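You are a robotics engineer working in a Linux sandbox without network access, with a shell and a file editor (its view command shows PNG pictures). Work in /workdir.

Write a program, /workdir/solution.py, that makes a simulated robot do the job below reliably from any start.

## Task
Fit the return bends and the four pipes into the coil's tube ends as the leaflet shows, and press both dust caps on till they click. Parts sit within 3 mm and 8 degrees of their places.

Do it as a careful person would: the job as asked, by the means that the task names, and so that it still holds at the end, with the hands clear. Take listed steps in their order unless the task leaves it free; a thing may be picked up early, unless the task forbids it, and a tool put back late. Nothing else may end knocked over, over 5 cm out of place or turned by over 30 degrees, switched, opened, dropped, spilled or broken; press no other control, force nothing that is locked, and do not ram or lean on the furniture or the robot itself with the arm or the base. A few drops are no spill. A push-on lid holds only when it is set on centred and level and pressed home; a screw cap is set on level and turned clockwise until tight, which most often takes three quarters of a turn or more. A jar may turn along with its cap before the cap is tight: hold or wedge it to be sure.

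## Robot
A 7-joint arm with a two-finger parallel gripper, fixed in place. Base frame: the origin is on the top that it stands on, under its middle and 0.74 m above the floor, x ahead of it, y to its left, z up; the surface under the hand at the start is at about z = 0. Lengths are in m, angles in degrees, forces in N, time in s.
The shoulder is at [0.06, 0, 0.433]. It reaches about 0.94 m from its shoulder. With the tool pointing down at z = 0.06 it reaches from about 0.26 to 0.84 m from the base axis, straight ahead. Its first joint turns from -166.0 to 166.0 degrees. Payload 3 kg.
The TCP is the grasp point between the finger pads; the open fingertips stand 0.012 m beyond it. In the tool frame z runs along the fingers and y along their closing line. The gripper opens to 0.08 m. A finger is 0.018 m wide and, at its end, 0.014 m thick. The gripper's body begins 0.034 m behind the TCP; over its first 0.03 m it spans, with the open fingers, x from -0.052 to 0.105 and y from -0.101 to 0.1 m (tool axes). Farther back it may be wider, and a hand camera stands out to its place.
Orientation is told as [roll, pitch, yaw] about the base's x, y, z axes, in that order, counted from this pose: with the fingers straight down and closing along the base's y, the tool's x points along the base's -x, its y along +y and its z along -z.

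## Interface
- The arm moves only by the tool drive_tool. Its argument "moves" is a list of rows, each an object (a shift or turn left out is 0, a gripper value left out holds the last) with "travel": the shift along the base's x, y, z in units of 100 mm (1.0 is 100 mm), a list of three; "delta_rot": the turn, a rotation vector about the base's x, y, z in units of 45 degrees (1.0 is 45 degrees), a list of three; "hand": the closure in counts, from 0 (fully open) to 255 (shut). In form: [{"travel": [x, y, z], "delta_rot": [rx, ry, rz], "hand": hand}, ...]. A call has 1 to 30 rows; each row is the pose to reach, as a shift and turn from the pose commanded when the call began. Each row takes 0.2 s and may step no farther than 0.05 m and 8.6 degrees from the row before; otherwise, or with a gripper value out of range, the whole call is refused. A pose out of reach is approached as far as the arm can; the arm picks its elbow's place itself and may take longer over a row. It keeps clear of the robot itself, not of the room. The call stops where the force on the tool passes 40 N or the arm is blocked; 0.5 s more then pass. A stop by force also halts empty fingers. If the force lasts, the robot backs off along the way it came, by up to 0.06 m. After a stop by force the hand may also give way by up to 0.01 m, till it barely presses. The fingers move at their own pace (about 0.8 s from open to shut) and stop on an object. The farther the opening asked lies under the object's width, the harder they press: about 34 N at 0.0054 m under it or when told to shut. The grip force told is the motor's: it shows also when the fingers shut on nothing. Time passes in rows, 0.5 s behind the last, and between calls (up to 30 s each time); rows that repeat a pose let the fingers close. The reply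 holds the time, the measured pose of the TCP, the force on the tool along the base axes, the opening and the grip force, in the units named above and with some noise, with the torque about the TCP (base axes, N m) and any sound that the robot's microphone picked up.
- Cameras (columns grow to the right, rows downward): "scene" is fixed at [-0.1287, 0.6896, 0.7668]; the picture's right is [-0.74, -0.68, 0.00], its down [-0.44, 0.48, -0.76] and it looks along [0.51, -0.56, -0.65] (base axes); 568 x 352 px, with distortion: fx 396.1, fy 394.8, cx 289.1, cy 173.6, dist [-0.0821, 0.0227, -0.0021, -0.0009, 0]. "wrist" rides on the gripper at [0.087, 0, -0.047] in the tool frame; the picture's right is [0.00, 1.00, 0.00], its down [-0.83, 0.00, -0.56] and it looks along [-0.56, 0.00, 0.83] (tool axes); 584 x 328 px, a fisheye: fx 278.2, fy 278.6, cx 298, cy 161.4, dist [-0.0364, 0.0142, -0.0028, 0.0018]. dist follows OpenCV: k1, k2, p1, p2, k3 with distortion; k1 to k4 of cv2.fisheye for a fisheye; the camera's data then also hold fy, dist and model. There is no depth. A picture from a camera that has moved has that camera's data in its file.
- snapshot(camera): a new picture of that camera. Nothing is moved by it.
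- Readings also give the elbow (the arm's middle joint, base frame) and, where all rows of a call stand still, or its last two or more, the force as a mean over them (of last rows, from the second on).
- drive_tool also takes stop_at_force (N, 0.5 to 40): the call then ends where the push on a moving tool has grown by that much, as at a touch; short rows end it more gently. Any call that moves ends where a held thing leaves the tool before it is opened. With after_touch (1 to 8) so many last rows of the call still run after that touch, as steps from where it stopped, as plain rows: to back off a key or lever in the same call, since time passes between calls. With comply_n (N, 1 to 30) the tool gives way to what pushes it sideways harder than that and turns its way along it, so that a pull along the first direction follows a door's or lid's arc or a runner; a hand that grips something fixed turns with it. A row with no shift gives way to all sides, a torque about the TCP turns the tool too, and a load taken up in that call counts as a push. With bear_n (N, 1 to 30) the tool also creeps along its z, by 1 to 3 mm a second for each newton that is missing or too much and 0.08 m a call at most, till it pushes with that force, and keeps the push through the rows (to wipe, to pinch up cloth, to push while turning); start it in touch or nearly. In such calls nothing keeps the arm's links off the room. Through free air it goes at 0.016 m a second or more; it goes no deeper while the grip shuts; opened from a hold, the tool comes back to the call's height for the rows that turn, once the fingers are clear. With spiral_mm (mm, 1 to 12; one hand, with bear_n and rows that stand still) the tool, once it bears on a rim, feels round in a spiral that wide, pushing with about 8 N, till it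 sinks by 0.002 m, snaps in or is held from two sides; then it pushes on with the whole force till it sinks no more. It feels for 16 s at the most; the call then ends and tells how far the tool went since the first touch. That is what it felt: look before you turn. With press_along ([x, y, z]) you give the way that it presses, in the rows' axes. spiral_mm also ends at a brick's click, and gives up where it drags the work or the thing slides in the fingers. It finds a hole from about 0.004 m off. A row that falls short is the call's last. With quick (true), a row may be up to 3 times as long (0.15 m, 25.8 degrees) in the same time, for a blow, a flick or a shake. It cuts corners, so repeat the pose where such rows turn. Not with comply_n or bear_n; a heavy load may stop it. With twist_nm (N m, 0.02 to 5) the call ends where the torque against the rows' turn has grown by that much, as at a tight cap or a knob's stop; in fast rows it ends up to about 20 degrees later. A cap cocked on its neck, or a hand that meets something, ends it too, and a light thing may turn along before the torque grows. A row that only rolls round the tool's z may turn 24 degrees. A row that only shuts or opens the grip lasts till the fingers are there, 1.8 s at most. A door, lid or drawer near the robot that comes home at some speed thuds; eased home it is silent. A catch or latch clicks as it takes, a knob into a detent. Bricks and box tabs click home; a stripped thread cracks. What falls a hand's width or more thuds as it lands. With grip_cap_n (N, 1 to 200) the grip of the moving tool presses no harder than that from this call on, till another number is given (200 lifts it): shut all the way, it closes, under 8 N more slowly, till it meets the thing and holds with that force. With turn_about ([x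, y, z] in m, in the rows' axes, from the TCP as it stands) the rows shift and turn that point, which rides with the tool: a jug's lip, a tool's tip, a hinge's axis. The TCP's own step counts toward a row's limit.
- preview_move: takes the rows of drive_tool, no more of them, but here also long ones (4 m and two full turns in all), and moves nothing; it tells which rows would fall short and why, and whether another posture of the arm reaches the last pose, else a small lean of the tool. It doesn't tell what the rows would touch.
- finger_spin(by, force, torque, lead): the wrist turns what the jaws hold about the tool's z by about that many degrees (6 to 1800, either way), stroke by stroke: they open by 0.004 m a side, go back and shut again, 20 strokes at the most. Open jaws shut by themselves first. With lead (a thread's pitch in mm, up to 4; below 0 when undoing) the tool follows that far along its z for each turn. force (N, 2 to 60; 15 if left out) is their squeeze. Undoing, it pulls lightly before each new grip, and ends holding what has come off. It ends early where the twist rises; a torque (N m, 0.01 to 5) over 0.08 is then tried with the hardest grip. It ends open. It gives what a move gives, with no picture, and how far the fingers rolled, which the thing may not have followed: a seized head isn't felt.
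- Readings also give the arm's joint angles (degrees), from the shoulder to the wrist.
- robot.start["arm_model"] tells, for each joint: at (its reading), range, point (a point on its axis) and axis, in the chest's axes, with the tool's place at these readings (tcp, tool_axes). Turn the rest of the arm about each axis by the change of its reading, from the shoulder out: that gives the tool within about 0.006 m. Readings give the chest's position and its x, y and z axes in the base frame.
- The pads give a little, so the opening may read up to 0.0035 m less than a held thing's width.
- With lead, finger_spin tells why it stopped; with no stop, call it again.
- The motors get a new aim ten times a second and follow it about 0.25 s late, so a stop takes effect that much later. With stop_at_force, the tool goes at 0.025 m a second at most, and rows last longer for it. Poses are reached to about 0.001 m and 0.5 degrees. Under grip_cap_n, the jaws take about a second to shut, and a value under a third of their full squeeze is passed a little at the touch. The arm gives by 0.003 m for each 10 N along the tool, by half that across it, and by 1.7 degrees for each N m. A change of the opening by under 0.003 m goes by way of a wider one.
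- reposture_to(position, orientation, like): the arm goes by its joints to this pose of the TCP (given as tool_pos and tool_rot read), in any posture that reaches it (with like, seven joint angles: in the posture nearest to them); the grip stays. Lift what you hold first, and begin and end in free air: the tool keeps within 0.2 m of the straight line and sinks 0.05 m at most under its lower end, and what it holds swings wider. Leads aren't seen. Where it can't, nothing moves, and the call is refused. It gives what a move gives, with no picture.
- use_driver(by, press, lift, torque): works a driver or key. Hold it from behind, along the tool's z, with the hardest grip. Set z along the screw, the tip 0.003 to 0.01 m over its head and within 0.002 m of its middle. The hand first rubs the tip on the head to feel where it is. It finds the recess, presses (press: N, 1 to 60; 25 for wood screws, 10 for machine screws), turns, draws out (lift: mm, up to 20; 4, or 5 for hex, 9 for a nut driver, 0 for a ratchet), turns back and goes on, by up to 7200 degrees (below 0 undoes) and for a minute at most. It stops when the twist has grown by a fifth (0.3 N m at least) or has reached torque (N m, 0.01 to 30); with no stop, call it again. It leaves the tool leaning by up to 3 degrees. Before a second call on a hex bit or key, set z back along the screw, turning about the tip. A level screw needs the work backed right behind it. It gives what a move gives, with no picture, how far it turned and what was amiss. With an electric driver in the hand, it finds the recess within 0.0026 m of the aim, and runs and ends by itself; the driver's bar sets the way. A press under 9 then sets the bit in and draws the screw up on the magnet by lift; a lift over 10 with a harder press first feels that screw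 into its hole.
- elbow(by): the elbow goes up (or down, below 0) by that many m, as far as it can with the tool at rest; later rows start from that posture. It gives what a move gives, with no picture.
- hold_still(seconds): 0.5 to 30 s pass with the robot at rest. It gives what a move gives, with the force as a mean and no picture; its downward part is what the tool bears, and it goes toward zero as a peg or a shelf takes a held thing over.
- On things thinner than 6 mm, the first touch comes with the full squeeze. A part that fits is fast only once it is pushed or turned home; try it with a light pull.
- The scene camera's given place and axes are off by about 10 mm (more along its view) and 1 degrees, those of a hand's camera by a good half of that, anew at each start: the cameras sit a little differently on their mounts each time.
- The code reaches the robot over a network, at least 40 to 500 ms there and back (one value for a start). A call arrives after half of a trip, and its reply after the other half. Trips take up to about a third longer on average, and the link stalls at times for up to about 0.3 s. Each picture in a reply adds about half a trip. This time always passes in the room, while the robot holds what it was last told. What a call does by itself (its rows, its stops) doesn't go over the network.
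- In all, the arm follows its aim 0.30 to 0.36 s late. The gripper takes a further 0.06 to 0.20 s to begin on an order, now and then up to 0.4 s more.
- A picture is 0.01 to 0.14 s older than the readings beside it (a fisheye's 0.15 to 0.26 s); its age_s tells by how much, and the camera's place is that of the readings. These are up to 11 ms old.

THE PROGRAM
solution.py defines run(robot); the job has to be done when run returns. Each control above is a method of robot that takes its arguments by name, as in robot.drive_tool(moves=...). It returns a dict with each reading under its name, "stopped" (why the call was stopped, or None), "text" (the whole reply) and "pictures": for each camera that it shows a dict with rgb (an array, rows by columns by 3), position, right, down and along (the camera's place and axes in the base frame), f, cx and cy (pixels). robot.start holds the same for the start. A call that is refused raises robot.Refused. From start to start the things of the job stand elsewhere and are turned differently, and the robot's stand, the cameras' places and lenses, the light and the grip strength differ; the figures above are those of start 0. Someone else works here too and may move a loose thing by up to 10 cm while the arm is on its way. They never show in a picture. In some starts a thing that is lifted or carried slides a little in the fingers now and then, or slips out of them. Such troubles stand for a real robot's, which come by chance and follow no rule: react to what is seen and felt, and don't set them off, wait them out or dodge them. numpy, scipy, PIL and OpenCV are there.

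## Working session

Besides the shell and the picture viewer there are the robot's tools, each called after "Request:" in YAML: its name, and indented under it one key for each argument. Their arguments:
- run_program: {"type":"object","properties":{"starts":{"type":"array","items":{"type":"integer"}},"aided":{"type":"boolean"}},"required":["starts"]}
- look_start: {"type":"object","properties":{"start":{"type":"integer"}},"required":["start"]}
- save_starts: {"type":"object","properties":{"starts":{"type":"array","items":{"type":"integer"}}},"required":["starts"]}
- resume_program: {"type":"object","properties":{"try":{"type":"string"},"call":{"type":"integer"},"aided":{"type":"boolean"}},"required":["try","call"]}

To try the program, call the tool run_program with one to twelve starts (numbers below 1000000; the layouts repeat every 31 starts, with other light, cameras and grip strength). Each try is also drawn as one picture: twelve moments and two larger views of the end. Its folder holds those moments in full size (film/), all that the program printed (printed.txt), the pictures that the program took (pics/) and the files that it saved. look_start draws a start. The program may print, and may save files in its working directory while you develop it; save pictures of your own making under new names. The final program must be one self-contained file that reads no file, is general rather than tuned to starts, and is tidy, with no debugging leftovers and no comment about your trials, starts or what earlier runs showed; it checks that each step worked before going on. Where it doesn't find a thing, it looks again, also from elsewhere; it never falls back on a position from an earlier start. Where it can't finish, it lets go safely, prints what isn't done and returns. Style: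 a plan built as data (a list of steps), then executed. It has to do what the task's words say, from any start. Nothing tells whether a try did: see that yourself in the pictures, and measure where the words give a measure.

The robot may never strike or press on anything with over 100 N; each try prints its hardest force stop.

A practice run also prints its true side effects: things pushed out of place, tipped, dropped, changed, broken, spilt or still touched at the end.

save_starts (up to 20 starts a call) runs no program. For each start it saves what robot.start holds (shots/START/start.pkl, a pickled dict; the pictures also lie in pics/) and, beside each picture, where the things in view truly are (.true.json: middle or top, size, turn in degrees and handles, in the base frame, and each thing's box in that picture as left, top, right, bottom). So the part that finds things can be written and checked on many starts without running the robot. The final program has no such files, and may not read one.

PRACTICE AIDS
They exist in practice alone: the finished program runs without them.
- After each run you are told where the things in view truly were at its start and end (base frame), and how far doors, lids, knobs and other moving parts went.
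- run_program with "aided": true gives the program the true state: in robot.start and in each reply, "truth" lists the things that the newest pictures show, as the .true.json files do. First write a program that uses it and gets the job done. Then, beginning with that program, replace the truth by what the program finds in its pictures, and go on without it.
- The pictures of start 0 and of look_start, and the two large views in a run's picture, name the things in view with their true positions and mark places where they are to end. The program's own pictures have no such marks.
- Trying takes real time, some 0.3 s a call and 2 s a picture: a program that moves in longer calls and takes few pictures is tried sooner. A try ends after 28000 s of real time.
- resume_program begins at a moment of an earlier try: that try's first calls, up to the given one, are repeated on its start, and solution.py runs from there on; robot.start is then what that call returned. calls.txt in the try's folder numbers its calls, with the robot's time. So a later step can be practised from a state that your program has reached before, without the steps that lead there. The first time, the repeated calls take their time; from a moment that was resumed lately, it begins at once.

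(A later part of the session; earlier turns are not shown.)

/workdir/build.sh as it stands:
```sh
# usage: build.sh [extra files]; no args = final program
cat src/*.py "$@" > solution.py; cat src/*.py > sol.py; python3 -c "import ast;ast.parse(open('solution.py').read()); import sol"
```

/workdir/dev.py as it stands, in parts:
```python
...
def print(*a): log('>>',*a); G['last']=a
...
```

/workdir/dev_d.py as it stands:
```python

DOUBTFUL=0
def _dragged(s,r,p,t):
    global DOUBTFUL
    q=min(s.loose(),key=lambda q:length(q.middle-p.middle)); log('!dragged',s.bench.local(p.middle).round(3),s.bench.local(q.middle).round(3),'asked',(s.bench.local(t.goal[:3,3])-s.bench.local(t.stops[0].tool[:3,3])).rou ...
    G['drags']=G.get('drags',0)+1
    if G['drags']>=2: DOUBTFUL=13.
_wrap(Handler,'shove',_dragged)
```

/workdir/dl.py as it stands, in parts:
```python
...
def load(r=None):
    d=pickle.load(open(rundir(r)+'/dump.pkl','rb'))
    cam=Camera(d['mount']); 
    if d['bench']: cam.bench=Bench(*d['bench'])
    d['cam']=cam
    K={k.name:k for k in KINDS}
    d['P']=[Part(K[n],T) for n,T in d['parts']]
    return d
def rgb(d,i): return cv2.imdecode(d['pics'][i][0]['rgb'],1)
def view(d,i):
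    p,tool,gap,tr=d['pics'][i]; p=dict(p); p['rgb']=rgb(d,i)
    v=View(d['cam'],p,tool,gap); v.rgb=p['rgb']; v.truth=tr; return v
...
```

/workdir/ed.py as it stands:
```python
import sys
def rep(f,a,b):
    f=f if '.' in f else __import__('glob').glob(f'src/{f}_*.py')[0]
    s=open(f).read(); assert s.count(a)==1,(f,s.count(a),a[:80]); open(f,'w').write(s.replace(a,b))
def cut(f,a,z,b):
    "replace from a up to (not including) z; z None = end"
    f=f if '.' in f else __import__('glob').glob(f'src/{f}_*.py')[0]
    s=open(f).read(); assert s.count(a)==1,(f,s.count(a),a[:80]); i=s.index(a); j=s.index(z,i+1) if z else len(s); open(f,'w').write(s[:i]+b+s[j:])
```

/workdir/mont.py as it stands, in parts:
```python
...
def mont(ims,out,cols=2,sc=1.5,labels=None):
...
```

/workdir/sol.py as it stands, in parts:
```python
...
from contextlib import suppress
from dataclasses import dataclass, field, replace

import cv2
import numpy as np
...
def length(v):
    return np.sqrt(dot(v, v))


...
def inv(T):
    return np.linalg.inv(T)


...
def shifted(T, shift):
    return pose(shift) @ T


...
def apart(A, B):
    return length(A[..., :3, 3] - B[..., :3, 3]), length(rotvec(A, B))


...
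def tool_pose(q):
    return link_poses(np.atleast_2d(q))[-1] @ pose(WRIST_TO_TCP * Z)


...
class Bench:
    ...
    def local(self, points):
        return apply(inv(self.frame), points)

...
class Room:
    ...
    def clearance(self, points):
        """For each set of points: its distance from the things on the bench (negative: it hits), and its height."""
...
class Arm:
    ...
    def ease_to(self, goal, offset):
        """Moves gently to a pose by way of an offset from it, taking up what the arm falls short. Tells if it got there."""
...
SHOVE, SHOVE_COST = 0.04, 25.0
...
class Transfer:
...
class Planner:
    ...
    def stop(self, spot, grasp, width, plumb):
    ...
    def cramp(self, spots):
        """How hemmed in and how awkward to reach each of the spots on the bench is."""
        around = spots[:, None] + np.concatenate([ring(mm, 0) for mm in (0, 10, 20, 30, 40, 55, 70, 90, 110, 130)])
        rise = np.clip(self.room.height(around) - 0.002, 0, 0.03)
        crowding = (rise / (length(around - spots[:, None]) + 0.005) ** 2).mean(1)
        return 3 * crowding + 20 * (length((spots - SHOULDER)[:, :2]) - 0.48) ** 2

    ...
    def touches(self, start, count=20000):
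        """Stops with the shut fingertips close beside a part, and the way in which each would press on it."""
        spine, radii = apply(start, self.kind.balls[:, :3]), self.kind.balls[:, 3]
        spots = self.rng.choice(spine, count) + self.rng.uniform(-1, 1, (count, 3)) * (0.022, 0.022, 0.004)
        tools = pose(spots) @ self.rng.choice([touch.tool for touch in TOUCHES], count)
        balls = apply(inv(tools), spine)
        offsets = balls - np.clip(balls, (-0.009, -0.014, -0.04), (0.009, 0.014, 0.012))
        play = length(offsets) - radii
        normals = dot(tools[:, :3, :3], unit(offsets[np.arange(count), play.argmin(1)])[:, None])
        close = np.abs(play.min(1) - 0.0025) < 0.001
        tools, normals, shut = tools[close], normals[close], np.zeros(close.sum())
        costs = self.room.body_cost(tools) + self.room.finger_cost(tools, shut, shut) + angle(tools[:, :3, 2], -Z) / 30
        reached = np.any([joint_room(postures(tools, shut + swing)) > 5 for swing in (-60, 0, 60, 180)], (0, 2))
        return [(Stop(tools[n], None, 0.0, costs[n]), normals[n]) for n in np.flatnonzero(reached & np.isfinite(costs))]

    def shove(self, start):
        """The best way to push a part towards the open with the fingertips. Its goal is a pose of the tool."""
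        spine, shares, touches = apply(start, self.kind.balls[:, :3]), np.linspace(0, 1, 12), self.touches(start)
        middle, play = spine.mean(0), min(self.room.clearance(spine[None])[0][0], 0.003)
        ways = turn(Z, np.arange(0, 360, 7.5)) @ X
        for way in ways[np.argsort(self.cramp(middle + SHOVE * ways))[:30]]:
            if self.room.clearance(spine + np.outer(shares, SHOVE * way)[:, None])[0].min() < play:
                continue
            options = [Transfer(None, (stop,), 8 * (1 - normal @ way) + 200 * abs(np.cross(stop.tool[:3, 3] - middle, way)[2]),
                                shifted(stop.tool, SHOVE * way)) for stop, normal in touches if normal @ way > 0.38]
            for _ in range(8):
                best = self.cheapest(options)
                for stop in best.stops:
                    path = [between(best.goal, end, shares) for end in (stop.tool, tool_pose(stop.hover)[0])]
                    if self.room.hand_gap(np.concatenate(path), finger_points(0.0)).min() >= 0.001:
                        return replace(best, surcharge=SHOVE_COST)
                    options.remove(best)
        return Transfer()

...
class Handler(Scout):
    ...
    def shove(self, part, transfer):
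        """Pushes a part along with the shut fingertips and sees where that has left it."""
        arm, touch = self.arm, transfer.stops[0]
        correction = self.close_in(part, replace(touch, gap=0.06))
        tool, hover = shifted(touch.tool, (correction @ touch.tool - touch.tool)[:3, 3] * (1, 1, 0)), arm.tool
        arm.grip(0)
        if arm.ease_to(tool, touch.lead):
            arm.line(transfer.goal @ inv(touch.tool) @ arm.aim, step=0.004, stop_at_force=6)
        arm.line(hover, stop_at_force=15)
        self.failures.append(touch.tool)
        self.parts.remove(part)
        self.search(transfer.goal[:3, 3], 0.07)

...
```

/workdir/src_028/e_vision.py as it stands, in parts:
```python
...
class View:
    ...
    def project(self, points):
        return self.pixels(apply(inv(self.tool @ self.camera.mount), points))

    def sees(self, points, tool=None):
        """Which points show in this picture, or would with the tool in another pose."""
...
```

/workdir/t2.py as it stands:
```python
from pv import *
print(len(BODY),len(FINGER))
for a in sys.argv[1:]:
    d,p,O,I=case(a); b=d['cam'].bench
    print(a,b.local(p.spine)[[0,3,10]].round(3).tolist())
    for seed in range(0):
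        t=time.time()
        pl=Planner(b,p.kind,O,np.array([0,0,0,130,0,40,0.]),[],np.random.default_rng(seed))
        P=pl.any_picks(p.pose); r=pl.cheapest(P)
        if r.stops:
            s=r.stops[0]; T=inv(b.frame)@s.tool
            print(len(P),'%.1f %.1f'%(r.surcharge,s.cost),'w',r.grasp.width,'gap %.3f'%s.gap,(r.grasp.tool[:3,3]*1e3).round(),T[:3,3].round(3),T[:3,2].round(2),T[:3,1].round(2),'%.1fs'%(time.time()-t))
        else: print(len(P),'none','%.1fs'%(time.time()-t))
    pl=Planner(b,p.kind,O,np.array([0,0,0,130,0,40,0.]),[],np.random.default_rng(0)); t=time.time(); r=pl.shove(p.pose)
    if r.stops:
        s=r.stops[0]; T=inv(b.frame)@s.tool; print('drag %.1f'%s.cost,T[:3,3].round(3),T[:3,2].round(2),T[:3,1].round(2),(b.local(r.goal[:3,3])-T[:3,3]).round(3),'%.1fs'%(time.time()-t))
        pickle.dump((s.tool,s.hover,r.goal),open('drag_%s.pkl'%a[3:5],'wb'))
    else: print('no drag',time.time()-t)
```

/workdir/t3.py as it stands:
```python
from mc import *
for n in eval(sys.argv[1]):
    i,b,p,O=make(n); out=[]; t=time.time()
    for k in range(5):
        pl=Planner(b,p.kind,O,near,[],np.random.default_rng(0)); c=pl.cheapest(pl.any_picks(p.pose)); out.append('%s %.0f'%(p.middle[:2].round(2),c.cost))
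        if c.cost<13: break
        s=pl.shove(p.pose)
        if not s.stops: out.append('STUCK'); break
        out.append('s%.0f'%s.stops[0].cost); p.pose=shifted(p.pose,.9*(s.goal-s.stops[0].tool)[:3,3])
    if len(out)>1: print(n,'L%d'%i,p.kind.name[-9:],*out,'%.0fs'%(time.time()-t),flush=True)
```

```bash
cd /workdir; cat > e1.py <<'E'
from ed import *
rep('h','np.abs(play.min(1) - 0.0025) < 0.001','np.abs(play.min(1) - 0.0025 + 0.004 * normals[:, 2] ** 4) < 0.0008')
rep('h','close beside a part, and the way','close beside a part or on top of it, and the way')
rep('h','''        for way in ways[np.argsort(self.cramp(middle + SHOVE * ways))[:30]]:
            if self.room.clearance(spine + np.outer(shares, SHOVE * way)[:, None])[0].min() < play:
                continue
            options = [Transfer(None, (stop,), 8 * (1 - normal @ way) + 200 * abs(np.cross(stop.tool[:3, 3] - middle, way)[2]),
                                shifted(stop.tool, SHOVE * way)) for stop, normal in touches if normal @ way > 0.38]
''','''        ways = [way for way in ways[np.argsort(self.cramp(middle + SHOVE * ways))[:30]]
                if self.room.clearance(spine + np.outer(shares, SHOVE * way)[:, None])[0].min() >= play]
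        for purchase, way in product((0.38, -0.01), ways):
            aside = np.cross(way, Z)
            options = [Transfer(None, (stop,), 8 * (1 - normal @ way) + 200 * abs((stop.tool[:3, 3] - middle) @ aside),
                                shifted(stop.tool, SHOVE * way)) for stop, normal in touches if normal @ way > purchase]
''')
rep('a','''from dataclasses import dataclass, field, replace
''','''from dataclasses import dataclass, field, replace
from itertools import product
''')
rep('i','''        if arm.ease_to(tool, touch.lead):
''','''        arm.ease_to(tool, touch.lead)
        if apart(arm.tool, tool)[0] < 0.004:
''')
rep('i','step=0.004, stop_at_force=6)','step=0.004, stop_at_force=10)')
E
python3 e1.py; sh build.sh dev.py dev_d.py; python3 t2.py 25_39,33,b 25_39,54,b 25_43,73,b 25_43,80,b; python3 t3.py "[101,2]" > o1.txt & python3 t3.py "[46,58]"; wait; cat o1.txt; cat dev_inj.py
```

```text
1111 282
25_39,33,b [[0.005, 0.056, 0.061], [0.006, 0.024, 0.061], [0.039, 0.041, 0.062]]
drag 0.3 [0.051 0.04  0.077] [ 0.  0. -1.] [-0.77  0.64  0.  ] [ 0.04 -0.    0.  ] 0.2s
25_39,54,b [[0.0, 0.056, 0.062], [0.001, 0.025, 0.062], [0.033, 0.041, 0.062]]
drag 0.4 [0.044 0.037 0.078] [ 0.  0. -1.] [-0.34  0.94  0.  ] [ 0.04  -0.005  0.   ] 0.2s
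25_43,73,b [[0.076, 0.397, 0.024], [0.083, 0.423, 0.008], [0.048, 0.417, 0.013]]
drag 2.3 [0.03  0.398 0.035] [ 0.13 -0.16 -0.98] [-0.77 -0.64  0.  ] [-0.    0.04  0.  ] 0.2s
25_43,80,b [[0.077, 0.388, 0.025], [0.097, 0.406, 0.008], [0.063, 0.418, 0.012]]
drag 3.4 [0.036 0.399 0.035] [ 0.13 -0.16 -0.98] [-0.77 -0.64  0.  ] [-0.005  0.04   0.   ] 0.2s
46 L15 turn bend [ 0.2  -0.14] 14 STUCK 4s
58 L15 nlet pipe [ 0.22 -0.1 ] inf STUCK 15s
101 L9 turn bend [ 0.21 -0.1 ] inf STUCK 14s
2 L25 tlet pipe [ 0.16 -0.11] inf STUCK 15s

# ---- fault injection
INJ={'outlet pipe':1,'thin inlet pipe':1,'dust cap':2}
_rng=np.random.default_rng(int(_time.time()*1e3)%2**31)
_carry=Handler.carry
def carry(s,goal):
    n=s.held.kind.name
    if INJ.get(n) and goal[2,3]>.05 and G.get('lastdrop') is not None and length(G['lastdrop']-goal[:3,3])<.005: pass
    elif INJ.get(n) and goal[2,3]>.05:
        INJ[n]-=1; G['lastdrop']=goal[:3,3]
        for stop in s.planner(s.held.kind,s.parts).transfer(s.hold(),goal).stops:
            route=[s.arm.q]+(Room(s.bench,s.parts).route(s.arm.q,stop.hover,s.load(),s.rng,True) or [])
            u=_rng.uniform(.1,1)*(len(route)-1); k=int(u)
            for a,b in zip(route[:k+1],route[1:k+1]+[route[k]+(u-k)*(route[min(k+1,len(route)-1)]-route[k])]):
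                for q in hops(a,b): s.arm.swing(q)
            log('DROP',n,s.bench.local(s.arm.tool[:3,3]).round(3)); s.arm.grip(.06); s.arm.wait(2); s.check_hold()
    return _carry(s,goal)
Handler.carry=carry
PLAN[:]=[p for p in PLAN if 'bend' not in p[0] and 'check' not in p[0]]
Fitter.plight=lambda s,p:0
```

```bash
cd /workdir; cat > e1.py <<'E'
from ed import *
cut('h','        for purchase, way in','            for _ in range(8):','''        for least, way in product((0.55, 0.17), ways):
            aside, options = np.cross(way, Z), []
            for stop, normal in touches:
                purchase = normal @ (way - 0.2 * Z) - 0.3 * abs(normal @ aside)
                cost = 8 * (1 - purchase) + 200 * abs((stop.tool[:3, 3] - middle) @ aside)
                if purchase > least:
                    options.append(Transfer(None, (stop,), cost, shifted(stop.tool, SHOVE * way)))
''')
E
python3 e1.py; sed -i "s/INJ={/INJ={'return bend':3,/; s/if 'bend' not in p\[0\] and/if ('bend' not in p[0] or 'across' in p[0] or 'back-row bend 1' in p[0]) and/" dev_inj.py; sh build.sh dev.py dev_d.py dev_inj.py; python3 t2.py 25_39,33,b 25_39,54,b 25_43,73,b 25_43,80,b
```

```text
1111 282
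25_39,33,b [[0.005, 0.056, 0.061], [0.006, 0.024, 0.061], [0.039, 0.041, 0.062]]
drag 0.3 [0.051 0.04  0.077] [ 0.  0. -1.] [-0.77  0.64  0.  ] [ 0.04 -0.    0.  ] 0.2s
25_39,54,b [[0.0, 0.056, 0.062], [0.001, 0.025, 0.062], [0.033, 0.041, 0.062]]
drag 0.4 [0.044 0.037 0.078] [ 0.  0. -1.] [-0.34  0.94  0.  ] [ 0.04  -0.005  0.   ] 0.2s
25_43,73,b [[0.076, 0.397, 0.024], [0.083, 0.423, 0.008], [0.048, 0.417, 0.013]]
drag 2.3 [0.03  0.398 0.035] [ 0.13 -0.16 -0.98] [-0.77 -0.64  0.  ] [0.02  0.035 0.   ] 0.2s
25_43,80,b [[0.077, 0.388, 0.025], [0.097, 0.406, 0.008], [0.063, 0.418, 0.012]]
drag 3.4 [0.036 0.399 0.035] [ 0.13 -0.16 -0.98] [-0.77 -0.64  0.  ] [0.01  0.039 0.   ] 0.2s
```

Request:
run_program:
  starts: [1,2,6,8,12,19,21,23]
  aided: true

```text
start 1: the program ran to its end; ended at 3222 s after 1848 calls; force stops 0; side effects: none; picture: runs/029_start1/film.png
truly, at the start (base frame, m): thin inlet pipe middle [0.728, 0.233, 0.044], turned -135.0 degrees; outlet pipe middle [0.764, 0.198, 0.039], turned -135.0 degrees; thin inlet pipe middle [0.191, -0.304, 0.044], turned -135.0 degrees; outlet pipe middle [0.226, -0.339, 0.039], turned -135.0 degrees; return bend middle [0.529, -0.036, 0.022], turned -54.0 degrees; return bend middle [0.187, -0.438, 0.022], turned 13.0 degrees; return bend middle [0.327, 0.066, 0.022], turned 14.0 degrees; return bend middle [0.283, -0.023, 0.006], turned -84.0 degrees; return bend middle [0.492, 0.153, 0.027], turned 100.0 degrees; return bend middle [0.128, -0.284, 0.022], turned 117.0 degrees; return bend middle [0.389, 0.258, 0.022], turned 58.0 degrees; return bend middle [0.266, -0.199, 0.015], turned 144.0 degrees; return bend middle [0.627, 0.058, 0.022], turned 30.0 degrees; return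 bend middle [0.44, -0.119, 0.022], turned 73.0 degrees; dust cap middle [0.729, 0.296, 0.008], turned -67.0 degrees; dust cap middle [0.333, -0.227, 0.008], turned 26.0 degrees
truly, at the end (base frame, m): outlet pipe middle [0.305, -0.139, 0.095], turned -75.0 degrees; thin inlet pipe middle [0.297, -0.108, 0.1], turned -135.0 degrees; return bend middle [0.413, -0.011, 0.084], turned 105.0 degrees; return bend middle [0.339, -0.105, 0.084], turned -135.0 degrees; return bend middle [0.283, -0.023, 0.006], turned -84.0 degrees; return bend middle [0.492, 0.153, 0.027], turned 100.0 degrees; return bend middle [0.094, -0.448, 0.006], turned 31.0 degrees; return bend middle [0.453, 0.172, 0.022], turned 11.0 degrees; return bend middle [0.266, -0.199, 0.015], turned 144.0 degrees; return bend middle [0.435, 0.011, 0.084], turned 104.0 degrees; return bend middle [0.451, -0.102, 0.022], turned 78.0 degrees; dust cap middle [0.305, -0.139, 0.124], turned 26.0 degrees
('Not done (no dust cap is to be had):', 'press on the left dust cap')

start 2: the program ran to its end; ended at 1000 s after 545 calls; force stops 0; side effects: none; picture: runs/029_start2/film.png
truly, at the start (base frame, m): thin inlet pipe middle [0.764, 0.339, 0.044], turned -135.0 degrees; outlet pipe middle [0.799, 0.304, 0.039], turned -135.0 degrees; thin inlet pipe middle [0.226, -0.198, 0.044], turned -135.0 degrees; outlet pipe middle [0.262, -0.233, 0.039], turned -135.0 degrees; return bend middle [0.727, 0.362, 0.022], turned -28.0 degrees; return bend middle [0.226, -0.292, 0.022], turned -6.0 degrees; return bend middle [0.367, 0.26, 0.022], turned -72.0 degrees; return bend middle [0.43, 0.191, 0.022], turned 151.0 degrees; return bend middle [0.498, 0.229, 0.027], turned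 -6.0 degrees; return bend middle [0.576, 0.013, 0.022], turned -64.0 degrees; return bend middle [0.69, 0.151, 0.022], turned -74.0 degrees; return bend middle [0.127, -0.171, 0.022], turned -144.0 degrees; return bend middle [0.714, 0.443, 0.022], turned -165.0 degrees; return bend middle [0.503, -0.033, 0.022], turned 96.0 degrees; dust cap middle [0.596, 0.501, 0.008], turned -85.0 degrees; dust cap middle [0.291, 0.093, 0.008], turned 109.0 degrees
truly, at the end (base frame, m): thin inlet pipe middle [0.579, 0.245, 0.1], turned -127.0 degrees; outlet pipe middle [0.34, -0.033, 0.095], turned -15.0 degrees; thin inlet pipe middle [0.332, -0.002, 0.1], turned -75.0 degrees; outlet pipe middle [0.587, 0.214, 0.095], turned 45.0 degrees; return bend middle [0.374, 0.001, 0.084], turned -135.0 degrees; return bend middle [0.448, 0.095, 0.084], turned 104.0 degrees; return bend middle [0.198, 0.145, 0.006], turned -5.0 degrees; return bend middle [0.43, 0.191, 0.022], turned 151.0 degrees; return bend middle [0.498, 0.229, 0.027], turned -6.0 degrees; return bend middle [0.532, 0.08, 0.01], turned 5.0 degrees; return bend middle [0.471, 0.117, 0.084], turned -75.0 degrees; return bend middle [0.127, -0.171, 0.022], turned -144.0 degrees; return bend middle [0.714, 0.443, 0.022], turned -165.0 degrees; return bend middle [0.512, 0.026, 0.022], turned 98.0 degrees; dust cap middle [0.587, 0.214, 0.124], turned -83.0 degrees; dust cap middle [0.34, -0.033, 0.124], turned 109.0 degrees
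('All the parts are in their places, and both caps have clicked.',)

start 6: the program ran to its end; ended at 1405 s after 728 calls; force stops 1, the hardest at 40 N; side effects: none; picture: runs/029_start6/film.png
truly, at the start (base frame, m): thin inlet pipe middle [0.35, 0.73, 0.044], turned -90.0 degrees; outlet pipe middle [0.4, 0.73, 0.039], turned -90.0 degrees; thin inlet pipe middle [0.35, -0.03, 0.044], turned -90.0 degrees; outlet pipe middle [0.4, -0.03, 0.039], turned -90.0 degrees; return bend middle [0.144, 0.819, 0.022], turned -143.0 degrees; return bend middle [0.403, 0.273, 0.022], turned -179.0 degrees; return bend middle [0.412, 0.694, 0.022], turned -14.0 degrees; return bend middle [0.194, 0.252, 0.022], turned 62.0 degrees; return bend middle [0.441, 0.331, 0.022], turned 122.0 degrees; return bend middle [0.257, 0.062, 0.026], turned -158.0 degrees; return bend middle [0.125, 0.518, 0.022], turned 124.0 degrees; return bend middle [0.289, -0.166, 0.022], turned 82.0 degrees; return bend middle [0.224, 0.484, 0.006], turned -89.0 degrees; return bend middle [0.288, 0.0, 0.022], turned -61.0 degrees; dust cap middle [0.167, 0.424, 0.008], turned 45.0 degrees; dust cap middle [0.444, -0.071, 0.008], turned 63.0 degrees
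truly, at the end (base frame, m): thin inlet pipe middle [0.286, 0.183, 0.1], turned 180.0 degrees; outlet pipe middle [0.314, 0.517, 0.095], turned -90.0 degrees; thin inlet pipe middle [0.286, 0.533, 0.1], turned 8.0 degrees; outlet pipe middle [0.314, 0.168, 0.095], turned -90.0 degrees; return bend middle [0.144, 0.819, 0.022], turned -143.0 degrees; return bend middle [0.396, 0.253, 0.006], turned -20.0 degrees; return bend middle [0.412, 0.694, 0.022], turned -14.0 degrees; return bend middle [0.194, 0.252, 0.022], turned 62.0 degrees; return bend middle [0.3, 0.366, 0.084], turned 150.0 degrees; return bend middle [0.257, 0.062, 0.026], turned -158.0 degrees; return bend middle [0.033, 0.575, 0.006], turned 60.0 degrees; return bend middle [0.3, 0.334, 0.084], turned 150.0 degrees; return bend middle [0.224, 0.484, 0.006], turned -89.0 degrees; return bend middle [0.314, 0.215, 0.084], turned 90.0 degrees; dust cap middle [0.314, 0.517, 0.124], turned 49.0 degrees; dust cap middle [0.314, 0.168, 0.124], turned 117.0 degrees
('All the parts are in their places, and both caps have clicked.',)

start 8: the program ran to its end; ended at 1487 s after 707 calls; force stops 0; side effects: none; picture: runs/029_start8/film.png
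truly, at the start (base frame, m): thin inlet pipe middle [0.35, 0.43, 0.044], turned -90.0 degrees; outlet pipe middle [0.4, 0.43, 0.039], turned -90.0 degrees; thin inlet pipe middle [0.35, -0.33, 0.044], turned -90.0 degrees; outlet pipe middle [0.4, -0.33, 0.039], turned -90.0 degrees; return bend middle [0.215, 0.457, 0.022], turned -83.0 degrees; return bend middle [0.398, -0.401, 0.022], turned -75.0 degrees; return bend middle [0.433, 0.221, 0.022], turned 133.0 degrees; return bend middle [0.218, -0.184, 0.006], turned 115.0 degrees; return bend middle [0.166, 0.295, 0.022], turned 10.0 degrees; return bend middle [0.116, -0.339, 0.022], turned 124.0 degrees; return bend middle [0.408, 0.163, 0.022], turned 28.0 degrees; return bend middle [0.455, -0.098, 0.022], turned 92.0 degrees; return bend middle [0.141, 0.347, 0.022], turned 141.0 degrees; return bend middle [0.457, -0.377, 0.022], turned -120.0 degrees; dust cap middle [0.449, 0.427, 0.008], turned -107.0 degrees; dust cap middle [0.337, -0.441, 0.008], turned -57.0 degrees
truly, at the end (base frame, m): thin inlet pipe middle [0.286, 0.233, 0.1], turned -159.0 degrees; outlet pipe middle [0.314, -0.132, 0.095], turned -90.0 degrees; thin inlet pipe middle [0.286, -0.117, 0.1], turned 90.0 degrees; outlet pipe middle [0.314, 0.217, 0.095], turned -150.0 degrees; return bend middle [0.3, 0.066, 0.084], turned -30.0 degrees; return bend middle [0.398, -0.401, 0.022], turned -75.0 degrees; return bend middle [0.314, -0.085, 0.084], turned -90.0 degrees; return bend middle [0.218, -0.184, 0.006], turned 115.0 degrees; return bend middle [0.3, 0.034, 0.084], turned -29.0 degrees; return bend middle [0.445, -0.177, 0.006], turned 123.0 degrees; return bend middle [0.408, 0.163, 0.022], turned 28.0 degrees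; return bend middle [0.479, -0.096, 0.006], turned 98.0 degrees; return bend middle [0.455, 0.146, 0.006], turned 164.0 degrees; return bend middle [0.457, -0.377, 0.022], turned -120.0 degrees; dust cap middle [0.314, -0.132, 0.124], turned 73.0 degrees; dust cap middle [0.314, 0.217, 0.124], turned -165.0 degrees
('All the parts are in their places, and both caps have clicked.',)

start 12: the program ran to its end; ended at 1155 s after 649 calls; force stops 0; side effects: none; picture: runs/029_start12/film.png
truly, at the start (base frame, m): thin inlet pipe middle [0.35, 0.68, 0.044], turned -90.0 degrees; outlet pipe middle [0.4, 0.68, 0.039], turned -90.0 degrees; thin inlet pipe middle [0.35, -0.08, 0.044], turned -90.0 degrees; outlet pipe middle [0.4, -0.08, 0.039], turned -90.0 degrees; return bend middle [0.219, 0.574, 0.006], turned -157.0 degrees; return bend middle [0.47, 0.068, 0.022], turned -55.0 degrees; return bend middle [0.188, 0.292, 0.022], turned -109.0 degrees; return bend middle [0.429, 0.164, 0.022], turned 75.0 degrees; return bend middle [0.382, 0.47, 0.022], turned -99.0 degrees; return bend middle [0.393, 0.336, 0.022], turned 96.0 degrees; return bend middle [0.378, 0.77, 0.022], turned 41.0 degrees; return bend middle [0.386, 0.111, 0.022], turned -103.0 degrees; return bend middle [0.375, 0.402, 0.006], turned -90.0 degrees; return bend middle [0.248, 0.073, 0.027], turned -123.0 degrees; dust cap middle [0.161, 0.664, 0.008], turned 106.0 degrees; dust cap middle [0.447, -0.18, 0.008], turned -58.0 degrees
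truly, at the end (base frame, m): thin inlet pipe middle [0.286, 0.483, 0.1], turned -172.0 degrees; outlet pipe middle [0.314, 0.118, 0.095], turned 30.0 degrees; thin inlet pipe middle [0.286, 0.133, 0.1], turned -59.0 degrees; outlet pipe middle [0.314, 0.467, 0.095], turned 90.0 degrees; return bend middle [0.219, 0.574, 0.006], turned -157.0 degrees; return bend middle [0.314, 0.165, 0.084], turned 90.0 degrees; return bend middle [0.188, 0.292, 0.022], turned -109.0 degrees; return bend middle [0.514, 0.272, 0.008], turned -148.0 degrees; return bend middle [0.488, 0.116, 0.006], turned -42.0 degrees; return bend middle [0.3, 0.284, 0.084], turned 150.0 degrees; return bend middle [0.378, 0.77, 0.022], turned 41.0 degrees; return bend middle [0.3, 0.316, 0.084], turned -30.0 degrees; return bend middle [0.375, 0.402, 0.006], turned -90.0 degrees; return bend middle [0.248, 0.073, 0.027], turned -123.0 degrees; dust cap middle [0.314, 0.467, 0.124], turned 21.0 degrees; dust cap middle [0.314, 0.118, 0.124], turned -118.0 degrees
('All the parts are in their places, and both caps have clicked.',)

start 19: the program ran to its end; ended at 3462 s after 1744 calls; force stops 0; side effects: none; picture: runs/029_start19/film.png
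truly, at the start (base frame, m): thin inlet pipe middle [0.693, 0.198, 0.044], turned -135.0 degrees; outlet pipe middle [0.728, 0.162, 0.039], turned -135.0 degrees; thin inlet pipe middle [0.155, -0.339, 0.044], turned -135.0 degrees; outlet pipe middle [0.191, -0.375, 0.039], turned -135.0 degrees; return bend middle [0.464, -0.062, 0.026], turned 146.0 degrees; return bend middle [0.516, -0.096, 0.022], turned 58.0 degrees; return bend middle [0.623, 0.314, 0.022], turned 15.0 degrees; return bend middle [0.193, -0.473, 0.022], turned -172.0 degrees; return bend middle [0.563, 0.265, 0.022], turned -68.0 degrees; return bend middle [0.352, 0.206, 0.022], turned -68.0 degrees; return bend middle [0.216, -0.009, 0.022], turned 103.0 degrees; return bend middle [0.708, 0.306, 0.022], turned 36.0 degrees; return bend middle [0.4, -0.193, 0.022], turned -163.0 degrees; dust cap middle [0.817, 0.246, 0.008], turned -145.0 degrees; dust cap middle [0.261, -0.033, 0.008], turned 43.0 degrees; circuit chart middle [0.801, -0.01, 0.133], turned -131.0 degrees
truly, at the end (base frame, m): thin inlet pipe middle [0.693, 0.198, 0.044], turned -135.0 degrees; outlet pipe middle [0.27, -0.174, 0.095], turned -134.0 degrees; thin inlet pipe middle [0.261, -0.143, 0.1], turned 177.0 degrees; outlet pipe middle [0.517, 0.073, 0.095], turned 121.0 degrees; return bend middle [0.492, -0.037, 0.01], turned 102.0 degrees; return bend middle [0.4, -0.024, 0.084], turned 106.0 degrees; return bend middle [0.468, -0.031, 0.013], turned 120.0 degrees; return bend middle [0.193, -0.473, 0.022], turned -172.0 degrees; return bend middle [0.378, -0.047, 0.084], turned -76.0 degrees; return bend middle [0.086, -0.252, 0.022], turned -128.0 degrees; return bend middle [0.401, 0.159, 0.022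], turned -71.0 degrees; return bend middle [0.216, -0.009, 0.022], turned 103.0 degrees; return bend middle [0.688, 0.212, 0.039], turned 48.0 degrees; return bend middle [0.303, -0.14, 0.084], turned -135.0 degrees; dust cap middle [0.817, 0.246, 0.008], turned -145.0 degrees; dust cap middle [0.261, -0.033, 0.008], turned 43.0 degrees
('Not done (no thin inlet pipe is to be had):', 'fit the left inlet pipe; press on the right dust ca

start 21: the program ran to its end; ended at 1465 s after 676 calls; force stops 1, the hardest at 40 N; side effects: none; picture: runs/029_start21/film.png
truly, at the start (base frame, m): thin inlet pipe middle [0.35, 0.13, 0.044], turned -90.0 degrees; outlet pipe middle [0.4, 0.13, 0.039], turned -90.0 degrees; thin inlet pipe middle [0.35, -0.63, 0.044], turned -90.0 degrees; outlet pipe middle [0.4, -0.63, 0.039], turned -90.0 degrees; return bend middle [0.135, -0.252, 0.022], turned 133.0 degrees; return bend middle [0.175, -0.653, 0.022], turned -34.0 degrees; return bend middle [0.217, 0.129, 0.022], turned 25.0 degrees; return bend middle [0.242, -0.324, 0.027], turned 121.0 degrees; return bend middle [0.408, -0.232, 0.022], turned -35.0 degrees; return bend middle [0.152, -0.59, 0.022], turned 3.0 degrees; return bend middle [0.427, -0.13, 0.022], turned 155.0 degrees; return bend middle [0.453, -0.609, 0.022], turned -26.0 degrees; return bend middle [0.258, 0.217, 0.022], turned -40.0 degrees; return bend middle [0.439, -0.28, 0.022], turned 161.0 degrees; dust cap middle [0.384, -0.033, 0.008], turned -180.0 degrees; dust cap middle [0.409, -0.407, 0.008], turned 118.0 degrees
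truly, at the end (base frame, m): thin inlet pipe middle [0.286, -0.417, 0.1], turned -90.0 degrees; outlet pipe middle [0.314, -0.433, 0.095], turned -30.0 degrees; thin inlet pipe middle [0.286, -0.067, 0.1], turned 76.0 degrees; outlet pipe middle [0.314, -0.083, 0.095], turned -30.0 degrees; return bend middle [0.169, -0.166, 0.006], turned -109.0 degrees; return bend middle [0.3, -0.266, 0.084], turned -30.0 degrees; return bend middle [0.217, 0.129, 0.022], turned 25.0 degrees; return bend middle [0.242, -0.324, 0.027], turned 121.0 degrees; return bend middle [0.408, -0.232, 0.022], turned -35.0 degrees; return bend middle [0.314, -0.338, 0.062], turned -17.0 degrees; return bend middle [0.431, -0.153, 0.022], turned 152.0 degrees; return bend middle [0.453, -0.609, 0.022], turned -26.0 degrees; return bend middle [0.3, -0.234, 0.084], turned 150.0 degrees; return bend middle [0.314, -0.385, 0.084], turned -90.0 degrees; dust cap middle [0.314, -0.433, 0.124], turned -30.0 degrees; dust cap middle [0.314, -0.083, 0.124], turned 99.0 degrees
('All the parts are in their places, and both caps have clicked.',)

start 23: the program ran to its end; ended at 1051 s after 610 calls; force stops 0; side effects: none; picture: runs/029_start23/film.png
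truly, at the start (base frame, m): thin inlet pipe middle [0.156, 0.339, 0.044], turned -45.0 degrees; outlet pipe middle [0.191, 0.375, 0.039], turned -45.0 degrees; thin inlet pipe middle [0.693, -0.198, 0.044], turned -45.0 degrees; outlet pipe middle [0.728, -0.163, 0.039], turned -45.0 degrees; return bend middle [0.202, -0.031, 0.022], turned 6.0 degrees; return bend middle [0.471, 0.092, 0.022], turned 59.0 degrees; return bend middle [0.421, 0.129, 0.022], turned -40.0 degrees; return bend middle [0.776, -0.266, 0.022], turned -157.0 degrees; return bend middle [0.424, 0.196, 0.022], turned 132.0 degrees; return bend middle [0.514, 0.061, 0.022], turned -59.0 degrees; return bend middle [0.1, 0.315, 0.022], turned 47.0 degrees; return bend middle [0.602, 0.012, 0.022], turned 53.0 degrees; return bend middle [0.023, 0.39, 0.022], turned 29.0 degrees; return bend middle [0.552, -0.039, 0.027], turned -147.0 degrees; dust cap middle [0.267, 0.002, 0.008], turned -153.0 degrees; dust cap middle [0.674, -0.272, 0.008], turned 64.0 degrees
truly, at the end (base frame, m): thin inlet pipe middle [0.497, -0.092, 0.1], turned 45.0 degrees; outlet pipe middle [0.528, -0.084, 0.095], turned 14.0 degrees; thin inlet pipe middle [0.25, 0.155, 0.1], turned -153.0 degrees; outlet pipe middle [0.281, 0.163, 0.095], turned 74.0 degrees; return bend middle [0.202, -0.031, 0.022], turned 6.0 degrees; return bend middle [0.479, 0.086, 0.006], turned 58.0 degrees; return bend middle [0.443, 0.194, 0.013], turned -145.0 degrees; return bend middle [0.4, 0.024, 0.084], turned -165.0 degrees; return bend middle [0.45, 0.218, 0.006], turned 117.0 degrees; return bend middle [0.378, 0.047, 0.084], turned -166.0 degrees; return bend middle [0.1, 0.315, 0.022], turned 47.0 degrees; return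 bend middle [0.494, -0.05, 0.084], turned 135.0 degrees; return bend middle [0.363, 0.254, 0.006], turned -67.0 degrees; return bend middle [0.57, 0.079, 0.006], turned 98.0 degrees; dust cap middle [0.281, 0.163, 0.124], turned -122.0 degrees; dust cap middle [0.528, -0.084, 0.124], turned 64.0 degrees
('All the parts are in their places, and both caps have clicked.',)
```

```bash
cd /workdir; for f in runs/029*/log.txt; do echo "## $f"; grep -h '>>\|CRASH\|!dragged\|limit' $f | sed 's/^ *[0-9]* c[0-9]* p[0-9]* //' | cut -c1-110 | sort | uniq -c | grep -v 'slipped\|moved first'; done
```

```text
## runs/029_start1/log.txt
      1 !dragged [ 0.078 -0.165  0.008] [ 0.079 -0.168  0.008] asked [0.039 0.01  0.   ]
      1 !dragged [0.126 0.169 0.006] [0.125 0.168 0.006] asked [ 0.015 -0.037  0.   ]
      1 >> Not done (no dust cap is to be had): press on the left dust cap
      1 >> a outlet pipe had to be pushed into the open
      1 >> a thin inlet pipe had to be pushed into the open
     20 >> no dust cap is to be had
## runs/029_start12/log.txt
      1 !dragged [ 0.107 -0.23   0.008] [ 0.128 -0.224  0.008] asked [0.032 0.024 0.   ]
      1 !dragged [ 0.107 -0.236  0.008] [ 0.107 -0.23   0.008] asked [0.005 0.04  0.   ]
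      1 >> All the parts are in their places, and both caps have clicked.
      2 >> a outlet pipe had to be pushed into the open
      1 >> the dust cap is not where it was
      1 >> the fingers did not get hold of the dust cap
## runs/029_start19/log.txt
      1 >> Not done (no thin inlet pipe is to be had): fit the left inlet pipe; press on the right dust cap; press on 
     20 >> no thin inlet pipe is to be had
      1 >> the outlet pipe does not go down all the way
      1 >> the return bend does not go down all the way
## runs/029_start2/log.txt
      1 !dragged [ 0.068 -0.214  0.008] [ 0.1   -0.208  0.008] asked [0.04  0.005 0.   ]
      1 !dragged [ 0.073 -0.224  0.008] [ 0.068 -0.214  0.008] asked [0.005 0.04  0.   ]
      1 >> All the parts are in their places, and both caps have clicked.
      2 >> a outlet pipe had to be pushed into the open
## runs/029_start21/log.txt
      1   . drive_tool stopped in row 8: the force on the tool passed its limit at 40 N (the readings are from after t
      1 !dragged [ 0.006 -0.273  0.021] [ 0.017 -0.275  0.02 ] asked [0.04  0.005 0.   ]
      1 !dragged [ 0.062 -0.186  0.012] [ 0.06  -0.222  0.011] asked [-0.   -0.04  0.  ]
      1 >> All the parts are in their places, and both caps have clicked.
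      1 >> a dust cap had to be pushed into the open
      1 >> a thin inlet pipe had to be pushed into the open
      1 >> the dust cap is not where it was
      1 >> the fingers did not get hold of the dust cap
## runs/029_start23/log.txt
      1 !dragged [-0.005 -0.25   0.006] [-0.003 -0.251  0.006] asked [-0.04 -0.    0.  ]
      1 !dragged [-0.1   -0.195  0.008] [-0.107 -0.213  0.007] asked [-0.028 -0.028  0.   ]
      1 >> All the parts are in their places, and both caps have clicked.
      1 >> a outlet pipe had to be pushed into the open
      1 >> a thin inlet pipe had to be pushed into the open
## runs/029_start6/log.txt
      1   . drive_tool stopped in row 4: the force on the tool passed its limit at 40 N (the readings are from after t
      1 !dragged [ 0.032 -0.243  0.006] [ 0.04  -0.242  0.006] asked [0.039 0.01  0.   ]
      1 !dragged [ 0.04  -0.242  0.006] [-0.    -0.236  0.006] asked [-0.04  0.    0.  ]
      1 !dragged [-0.    -0.236  0.006] [ 0.011 -0.238  0.006] asked [ 0.04  -0.005  0.   ]
      1 >> All the parts are in their places, and both caps have clicked.
      3 >> a thin inlet pipe had to be pushed into the open
      1 >> the fingers did not get hold of the dust cap
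      1 >> the return bend cannot be put there as it is held
## runs/029_start8/log.txt
      1 !dragged [ 0.062 -0.272  0.021] [ 0.074 -0.241  0.007] asked [0.01  0.039 0.   ]
      1 !dragged [ 0.074 -0.242  0.007] [ 0.05  -0.24   0.007] asked [-0.04  0.    0.  ]
      1 >> All the parts are in their places, and both caps have clicked.
      2 >> a outlet pipe had to be pushed into the open
      2 >> the return bend does not go down all the way
```

```bash
cd /workdir; for s in 6 21; do grep -B3 -A3 limit runs/029_start$s/log.txt | cut -c1-230; echo; done; grep -A4 'DROP dust' runs/029_start1/log.txt | cut -c1-160| tail -7; python3 - <<'E'
from dl import *
d=load('29_1'); b=d['cam'].bench
print([(a,b.local(T[:3,3]).round(3)) for a,T,p in d['stock'][-1][3] if 'cap' in a])
S={}
for i,p in enumerate(d['pics']):
    for t in p[3] or []:
        if 'cap' in t['name']: S.setdefault(tuple(np.round(t['centre'],2).tolist()),[]).append(i)
for k,v in S.items(): print(k,b.local(np.array(k)).round(2),v[0],v[-1],len(v))
E
```

```text
 661 c405 p60 !dragged [ 0.04  -0.242  0.006] [-0.    -0.236  0.006] asked [-0.04  0.    0.  ]
 661 c405 p60 >> a thin inlet pipe had to be pushed into the open
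 686 c405 p60 == left inlet pipe  [-0.    -0.236  0.006] t90 cost 26.0 8.0 DETOUR DRAG [ 0.004 -0.248  0.019]
 709 c417 p61   . drive_tool stopped in row 4: the force on the tool passed its limit at 40 N (the readings are from after the stop); the commanded pose is now the measured one []  [0.2, 0.0, 0.2] [109.5, 60.1, -40.6, 156.8, 126.1
 730 c431 p64 !dragged [-0.    -0.236  0.006] [ 0.011 -0.238  0.006] asked [ 0.04  -0.005  0.   ]
 730 c431 p64 >> a thin inlet pipe had to be pushed into the open
 762 c431 p64 == left inlet pipe  [ 0.011 -0.238  0.006] t90 cost 16.0 5.8 1.5 w76 [ 7. 10. 38.] tilt90 DETOUR [ 0.21 -0.48  0.01] t90

 602 c349 p54 stock missing ['return bend']
 649 c380 p62 == right inlet pipe  [0.05  0.38  0.032] t0 cost 0.0 0.5 0.4 w12 [ 0.  0. 44.] tilt0 
 691 c402 p64 == left inlet pipe  [ 0.007 -0.272  0.021] t89 cost 26.0 1.1 DETOUR DRAG [ 0.02  -0.254  0.031]
 703 c411 p65   . drive_tool stopped in row 8: the force on the tool passed its limit at 40 N (the readings are from after the stop); the commanded pose is now the measured one []  [-0.2, 0.2, -0.6] [-91.0, 52.8, 21.2, 110.0, 9.3,
 719 c423 p68 !dragged [ 0.006 -0.273  0.021] [ 0.017 -0.275  0.02 ] asked [0.04  0.005 0.   ]
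 719 c423 p68 >> a thin inlet pipe had to be pushed into the open
 719 c423 p68 == left inlet pipe  [ 0.017 -0.275  0.02 ] t89 cost 3.9 1.9 1.6 w12 [ 0.  9. 33.] tilt75 

 708 c452 p64 DROP dust cap [ 0.027 -0.171  0.187]
 709 c453 p64   . drive_tool  [] thud [-0.5, 0.0, -0.4] [-29.9, -1.9, 1.0, 164.7, 7.8, 31.9, 9.7]
 710 c454 p64 >> the dust cap slipped out of the fingers
 724 c466 p67 stock missing ['dust cap']
 739 c475 p70 stock missing ['dust cap']
[('dust cap', array([ 0.013, -0.182,  0.116]))]
(0.73, 0.3, 0.01) [0.   0.43 0.01] 0 63 64
(0.33, -0.23, 0.01) [ 0.1  -0.23  0.01] 0 88 89
(0.65, -0.14, 0.01) [0.26 0.06 0.01] 64 449 386
(0.3, -0.14, 0.12) [ 0.01 -0.19  0.12] 89 449 361
```

```bash
cd /workdir; cat > t3.py <<'E'
from dl import *
from mont import mont
d=load('29_1'); b=d['cam'].bench
c=np.array([t['centre'] for t in d['pics'][100][3] if 'cap' in t['name'] and t['centre'][2]<.05][0]); print(b.local(c))
print(b.card_foot[750:960:10].round(3))
V=[view(d,i) for i in range(64,110)]
V=sorted([v for v in V if v.sees(c[None])[0]],key=lambda v:length(v.eye-c))[:4]
ims=[]
for v in V:
    im=v.rgb.copy(); cv2.circle(im,tuple(int(x) for x in v.project(c)),16,(255,0,255),1); ims.append(im)
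mont(ims,'pics/c.png',2,.8)
for r,cs in (('29_6',range(410,419)),('29_21',range(405,413))):
    d=load(r); b=d['cam'].bench
    for c,n,k,l,q,t in d['Q']:
        if c in cs: T=inv(b.frame)@tool_pose(np.array(q))[0]; print(c,n,k,T[:3,3].round(3),T[:3,2].round(2),T[:3,1].round(2))
E
python3 t3.py; grep -n "def map_bench" -A32 src/e_vision.py
```

```text
[0.2579 0.0571 0.0108]
[0.19  0.29  0.314 0.314 0.314 0.318 0.342 0.378 0.206 0.206 0.202 0.202 0.202 0.202 0.202 0.202 0.198 0.198 0.198 0.198 0.198]
411 drive_tool 2 [-0.036 -0.243  0.103] [-0. -0. -1.] [-0.99 -0.17  0.  ]
412 drive_tool 5 [-0.035 -0.243  0.047] [-0.  0. -1.] [-0.99 -0.17  0.  ]
413 drive_tool 2 [-0.036 -0.242  0.047] [-0.  0. -1.] [-0.99 -0.17  0.  ]
414 drive_tool 11 [-0.037 -0.242  0.019] [-0. -0. -1.] [-0.99 -0.17  0.  ]
415 drive_tool 2 [-0.036 -0.243  0.019] [-0.  0. -1.] [-0.98 -0.18  0.  ]
416 drive_tool 2 [-0.036 -0.243  0.019] [ 0. -0. -1.] [-0.99 -0.17 -0.  ]
417 drive_tool 10 [-0.03  -0.242  0.02 ] [ 0.  0. -1.] [-0.99 -0.17 -0.  ]
418 drive_tool 6 [-0.035 -0.243  0.103] [ 0.  0. -1.] [-0.99 -0.17 -0.  ]
406 drive_tool 2 [-0.021 -0.26   0.087] [ 0.31  0.26 -0.91] [-0.64  0.77  0.  ]
408 drive_tool 2 [-0.021 -0.26   0.087] [ 0.31  0.26 -0.91] [-0.64  0.77  0.  ]
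409 drive_tool 3 [-0.022 -0.261  0.059] [ 0.31  0.26 -0.91] [-0.64  0.77  0.  ]
410 drive_tool 11 [-0.022 -0.261  0.031] [ 0.31  0.26 -0.91] [-0.64  0.77  0.  ]
411 drive_tool 11 [-0.002 -0.258  0.032] [ 0.31  0.26 -0.91] [-0.64  0.77  0.  ]
412 drive_tool 4 [-0.021 -0.26   0.087] [ 0.31  0.26 -0.91] [-0.64  0.76  0.  ]
230:def map_bench(bench, views):
231-    """Finds the cards' feet and the bench top's extent from where the green top shows."""
232-    cell = 4
233-    x, y = [MAP_CORNER[k] + np.arange(0, MAP_SIZE[k], cell) / 1000 for k in (0, 1)]
234-    plane = apply(bench.frame, grid(x, y, [0]))
235-    green = np.any([sample(view.green & view.lit, view.project(plane)) for view in views], 0).reshape(len(x), len(y))
236-    covered = cv2.morphologyEx(np.uint8(~green), cv2.MORPH_OPEN, np.ones((12, 12), np.uint8)) > 0
237-    cards = (covered & (x[:, None] > 0.155)) | (x[:, None] > WALL_X)
238-    feet = ndimage.grey_closing(x[cards.argmax(0)], 110 // cell)  # what is narrower than this is no card
239-    bench.card_foot = np.repeat(ndimage.minimum_filter1d(feet, 3), cell) - cell / 1000
240-    bench.bare = plane[ndimage.distance_transform_edt(~covered).ravel() * cell > 50]
241-
242-
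243-def refine(part, views, others, give, frame=None, reaches=(5, 3, 2)):
244-    """Fits a part's pose to its outline. Gives the pose and the share of the outline that matches.
245-
246-    give tells how far the pose may be off along (m) and about (degrees) the axes of frame."""
247-    frame = pose(part.middle) if frame is None else frame
248-    give, change = np.r_[give[:3], np.radians(give[3:])], np.zeros(6)
249-    shape = apply(inv(frame), part.pieces)
250-    clutter = [view.known(others) for view in views]
251-
252-    def misses(x):
253-        return np.concatenate([dot(view.project(apply(nudged(frame, x), points)) - uv, normals)
254-                               for view, (points, uv, normals) in zip(views, matches)])
255-
256-    for reach in reaches:
257-        at, matches, expected = nudged(frame, change), [], 0
258-        for view, mask in zip(views, clutter):
259-            points, uv, normals, count = view.edges(apply(at, shape), mask | view.paint(apply(at, shape)), reach)
260-            matches.append((apply(inv(at), points), uv, normals))
261-            expected += count
262-        if expected < 15:
```

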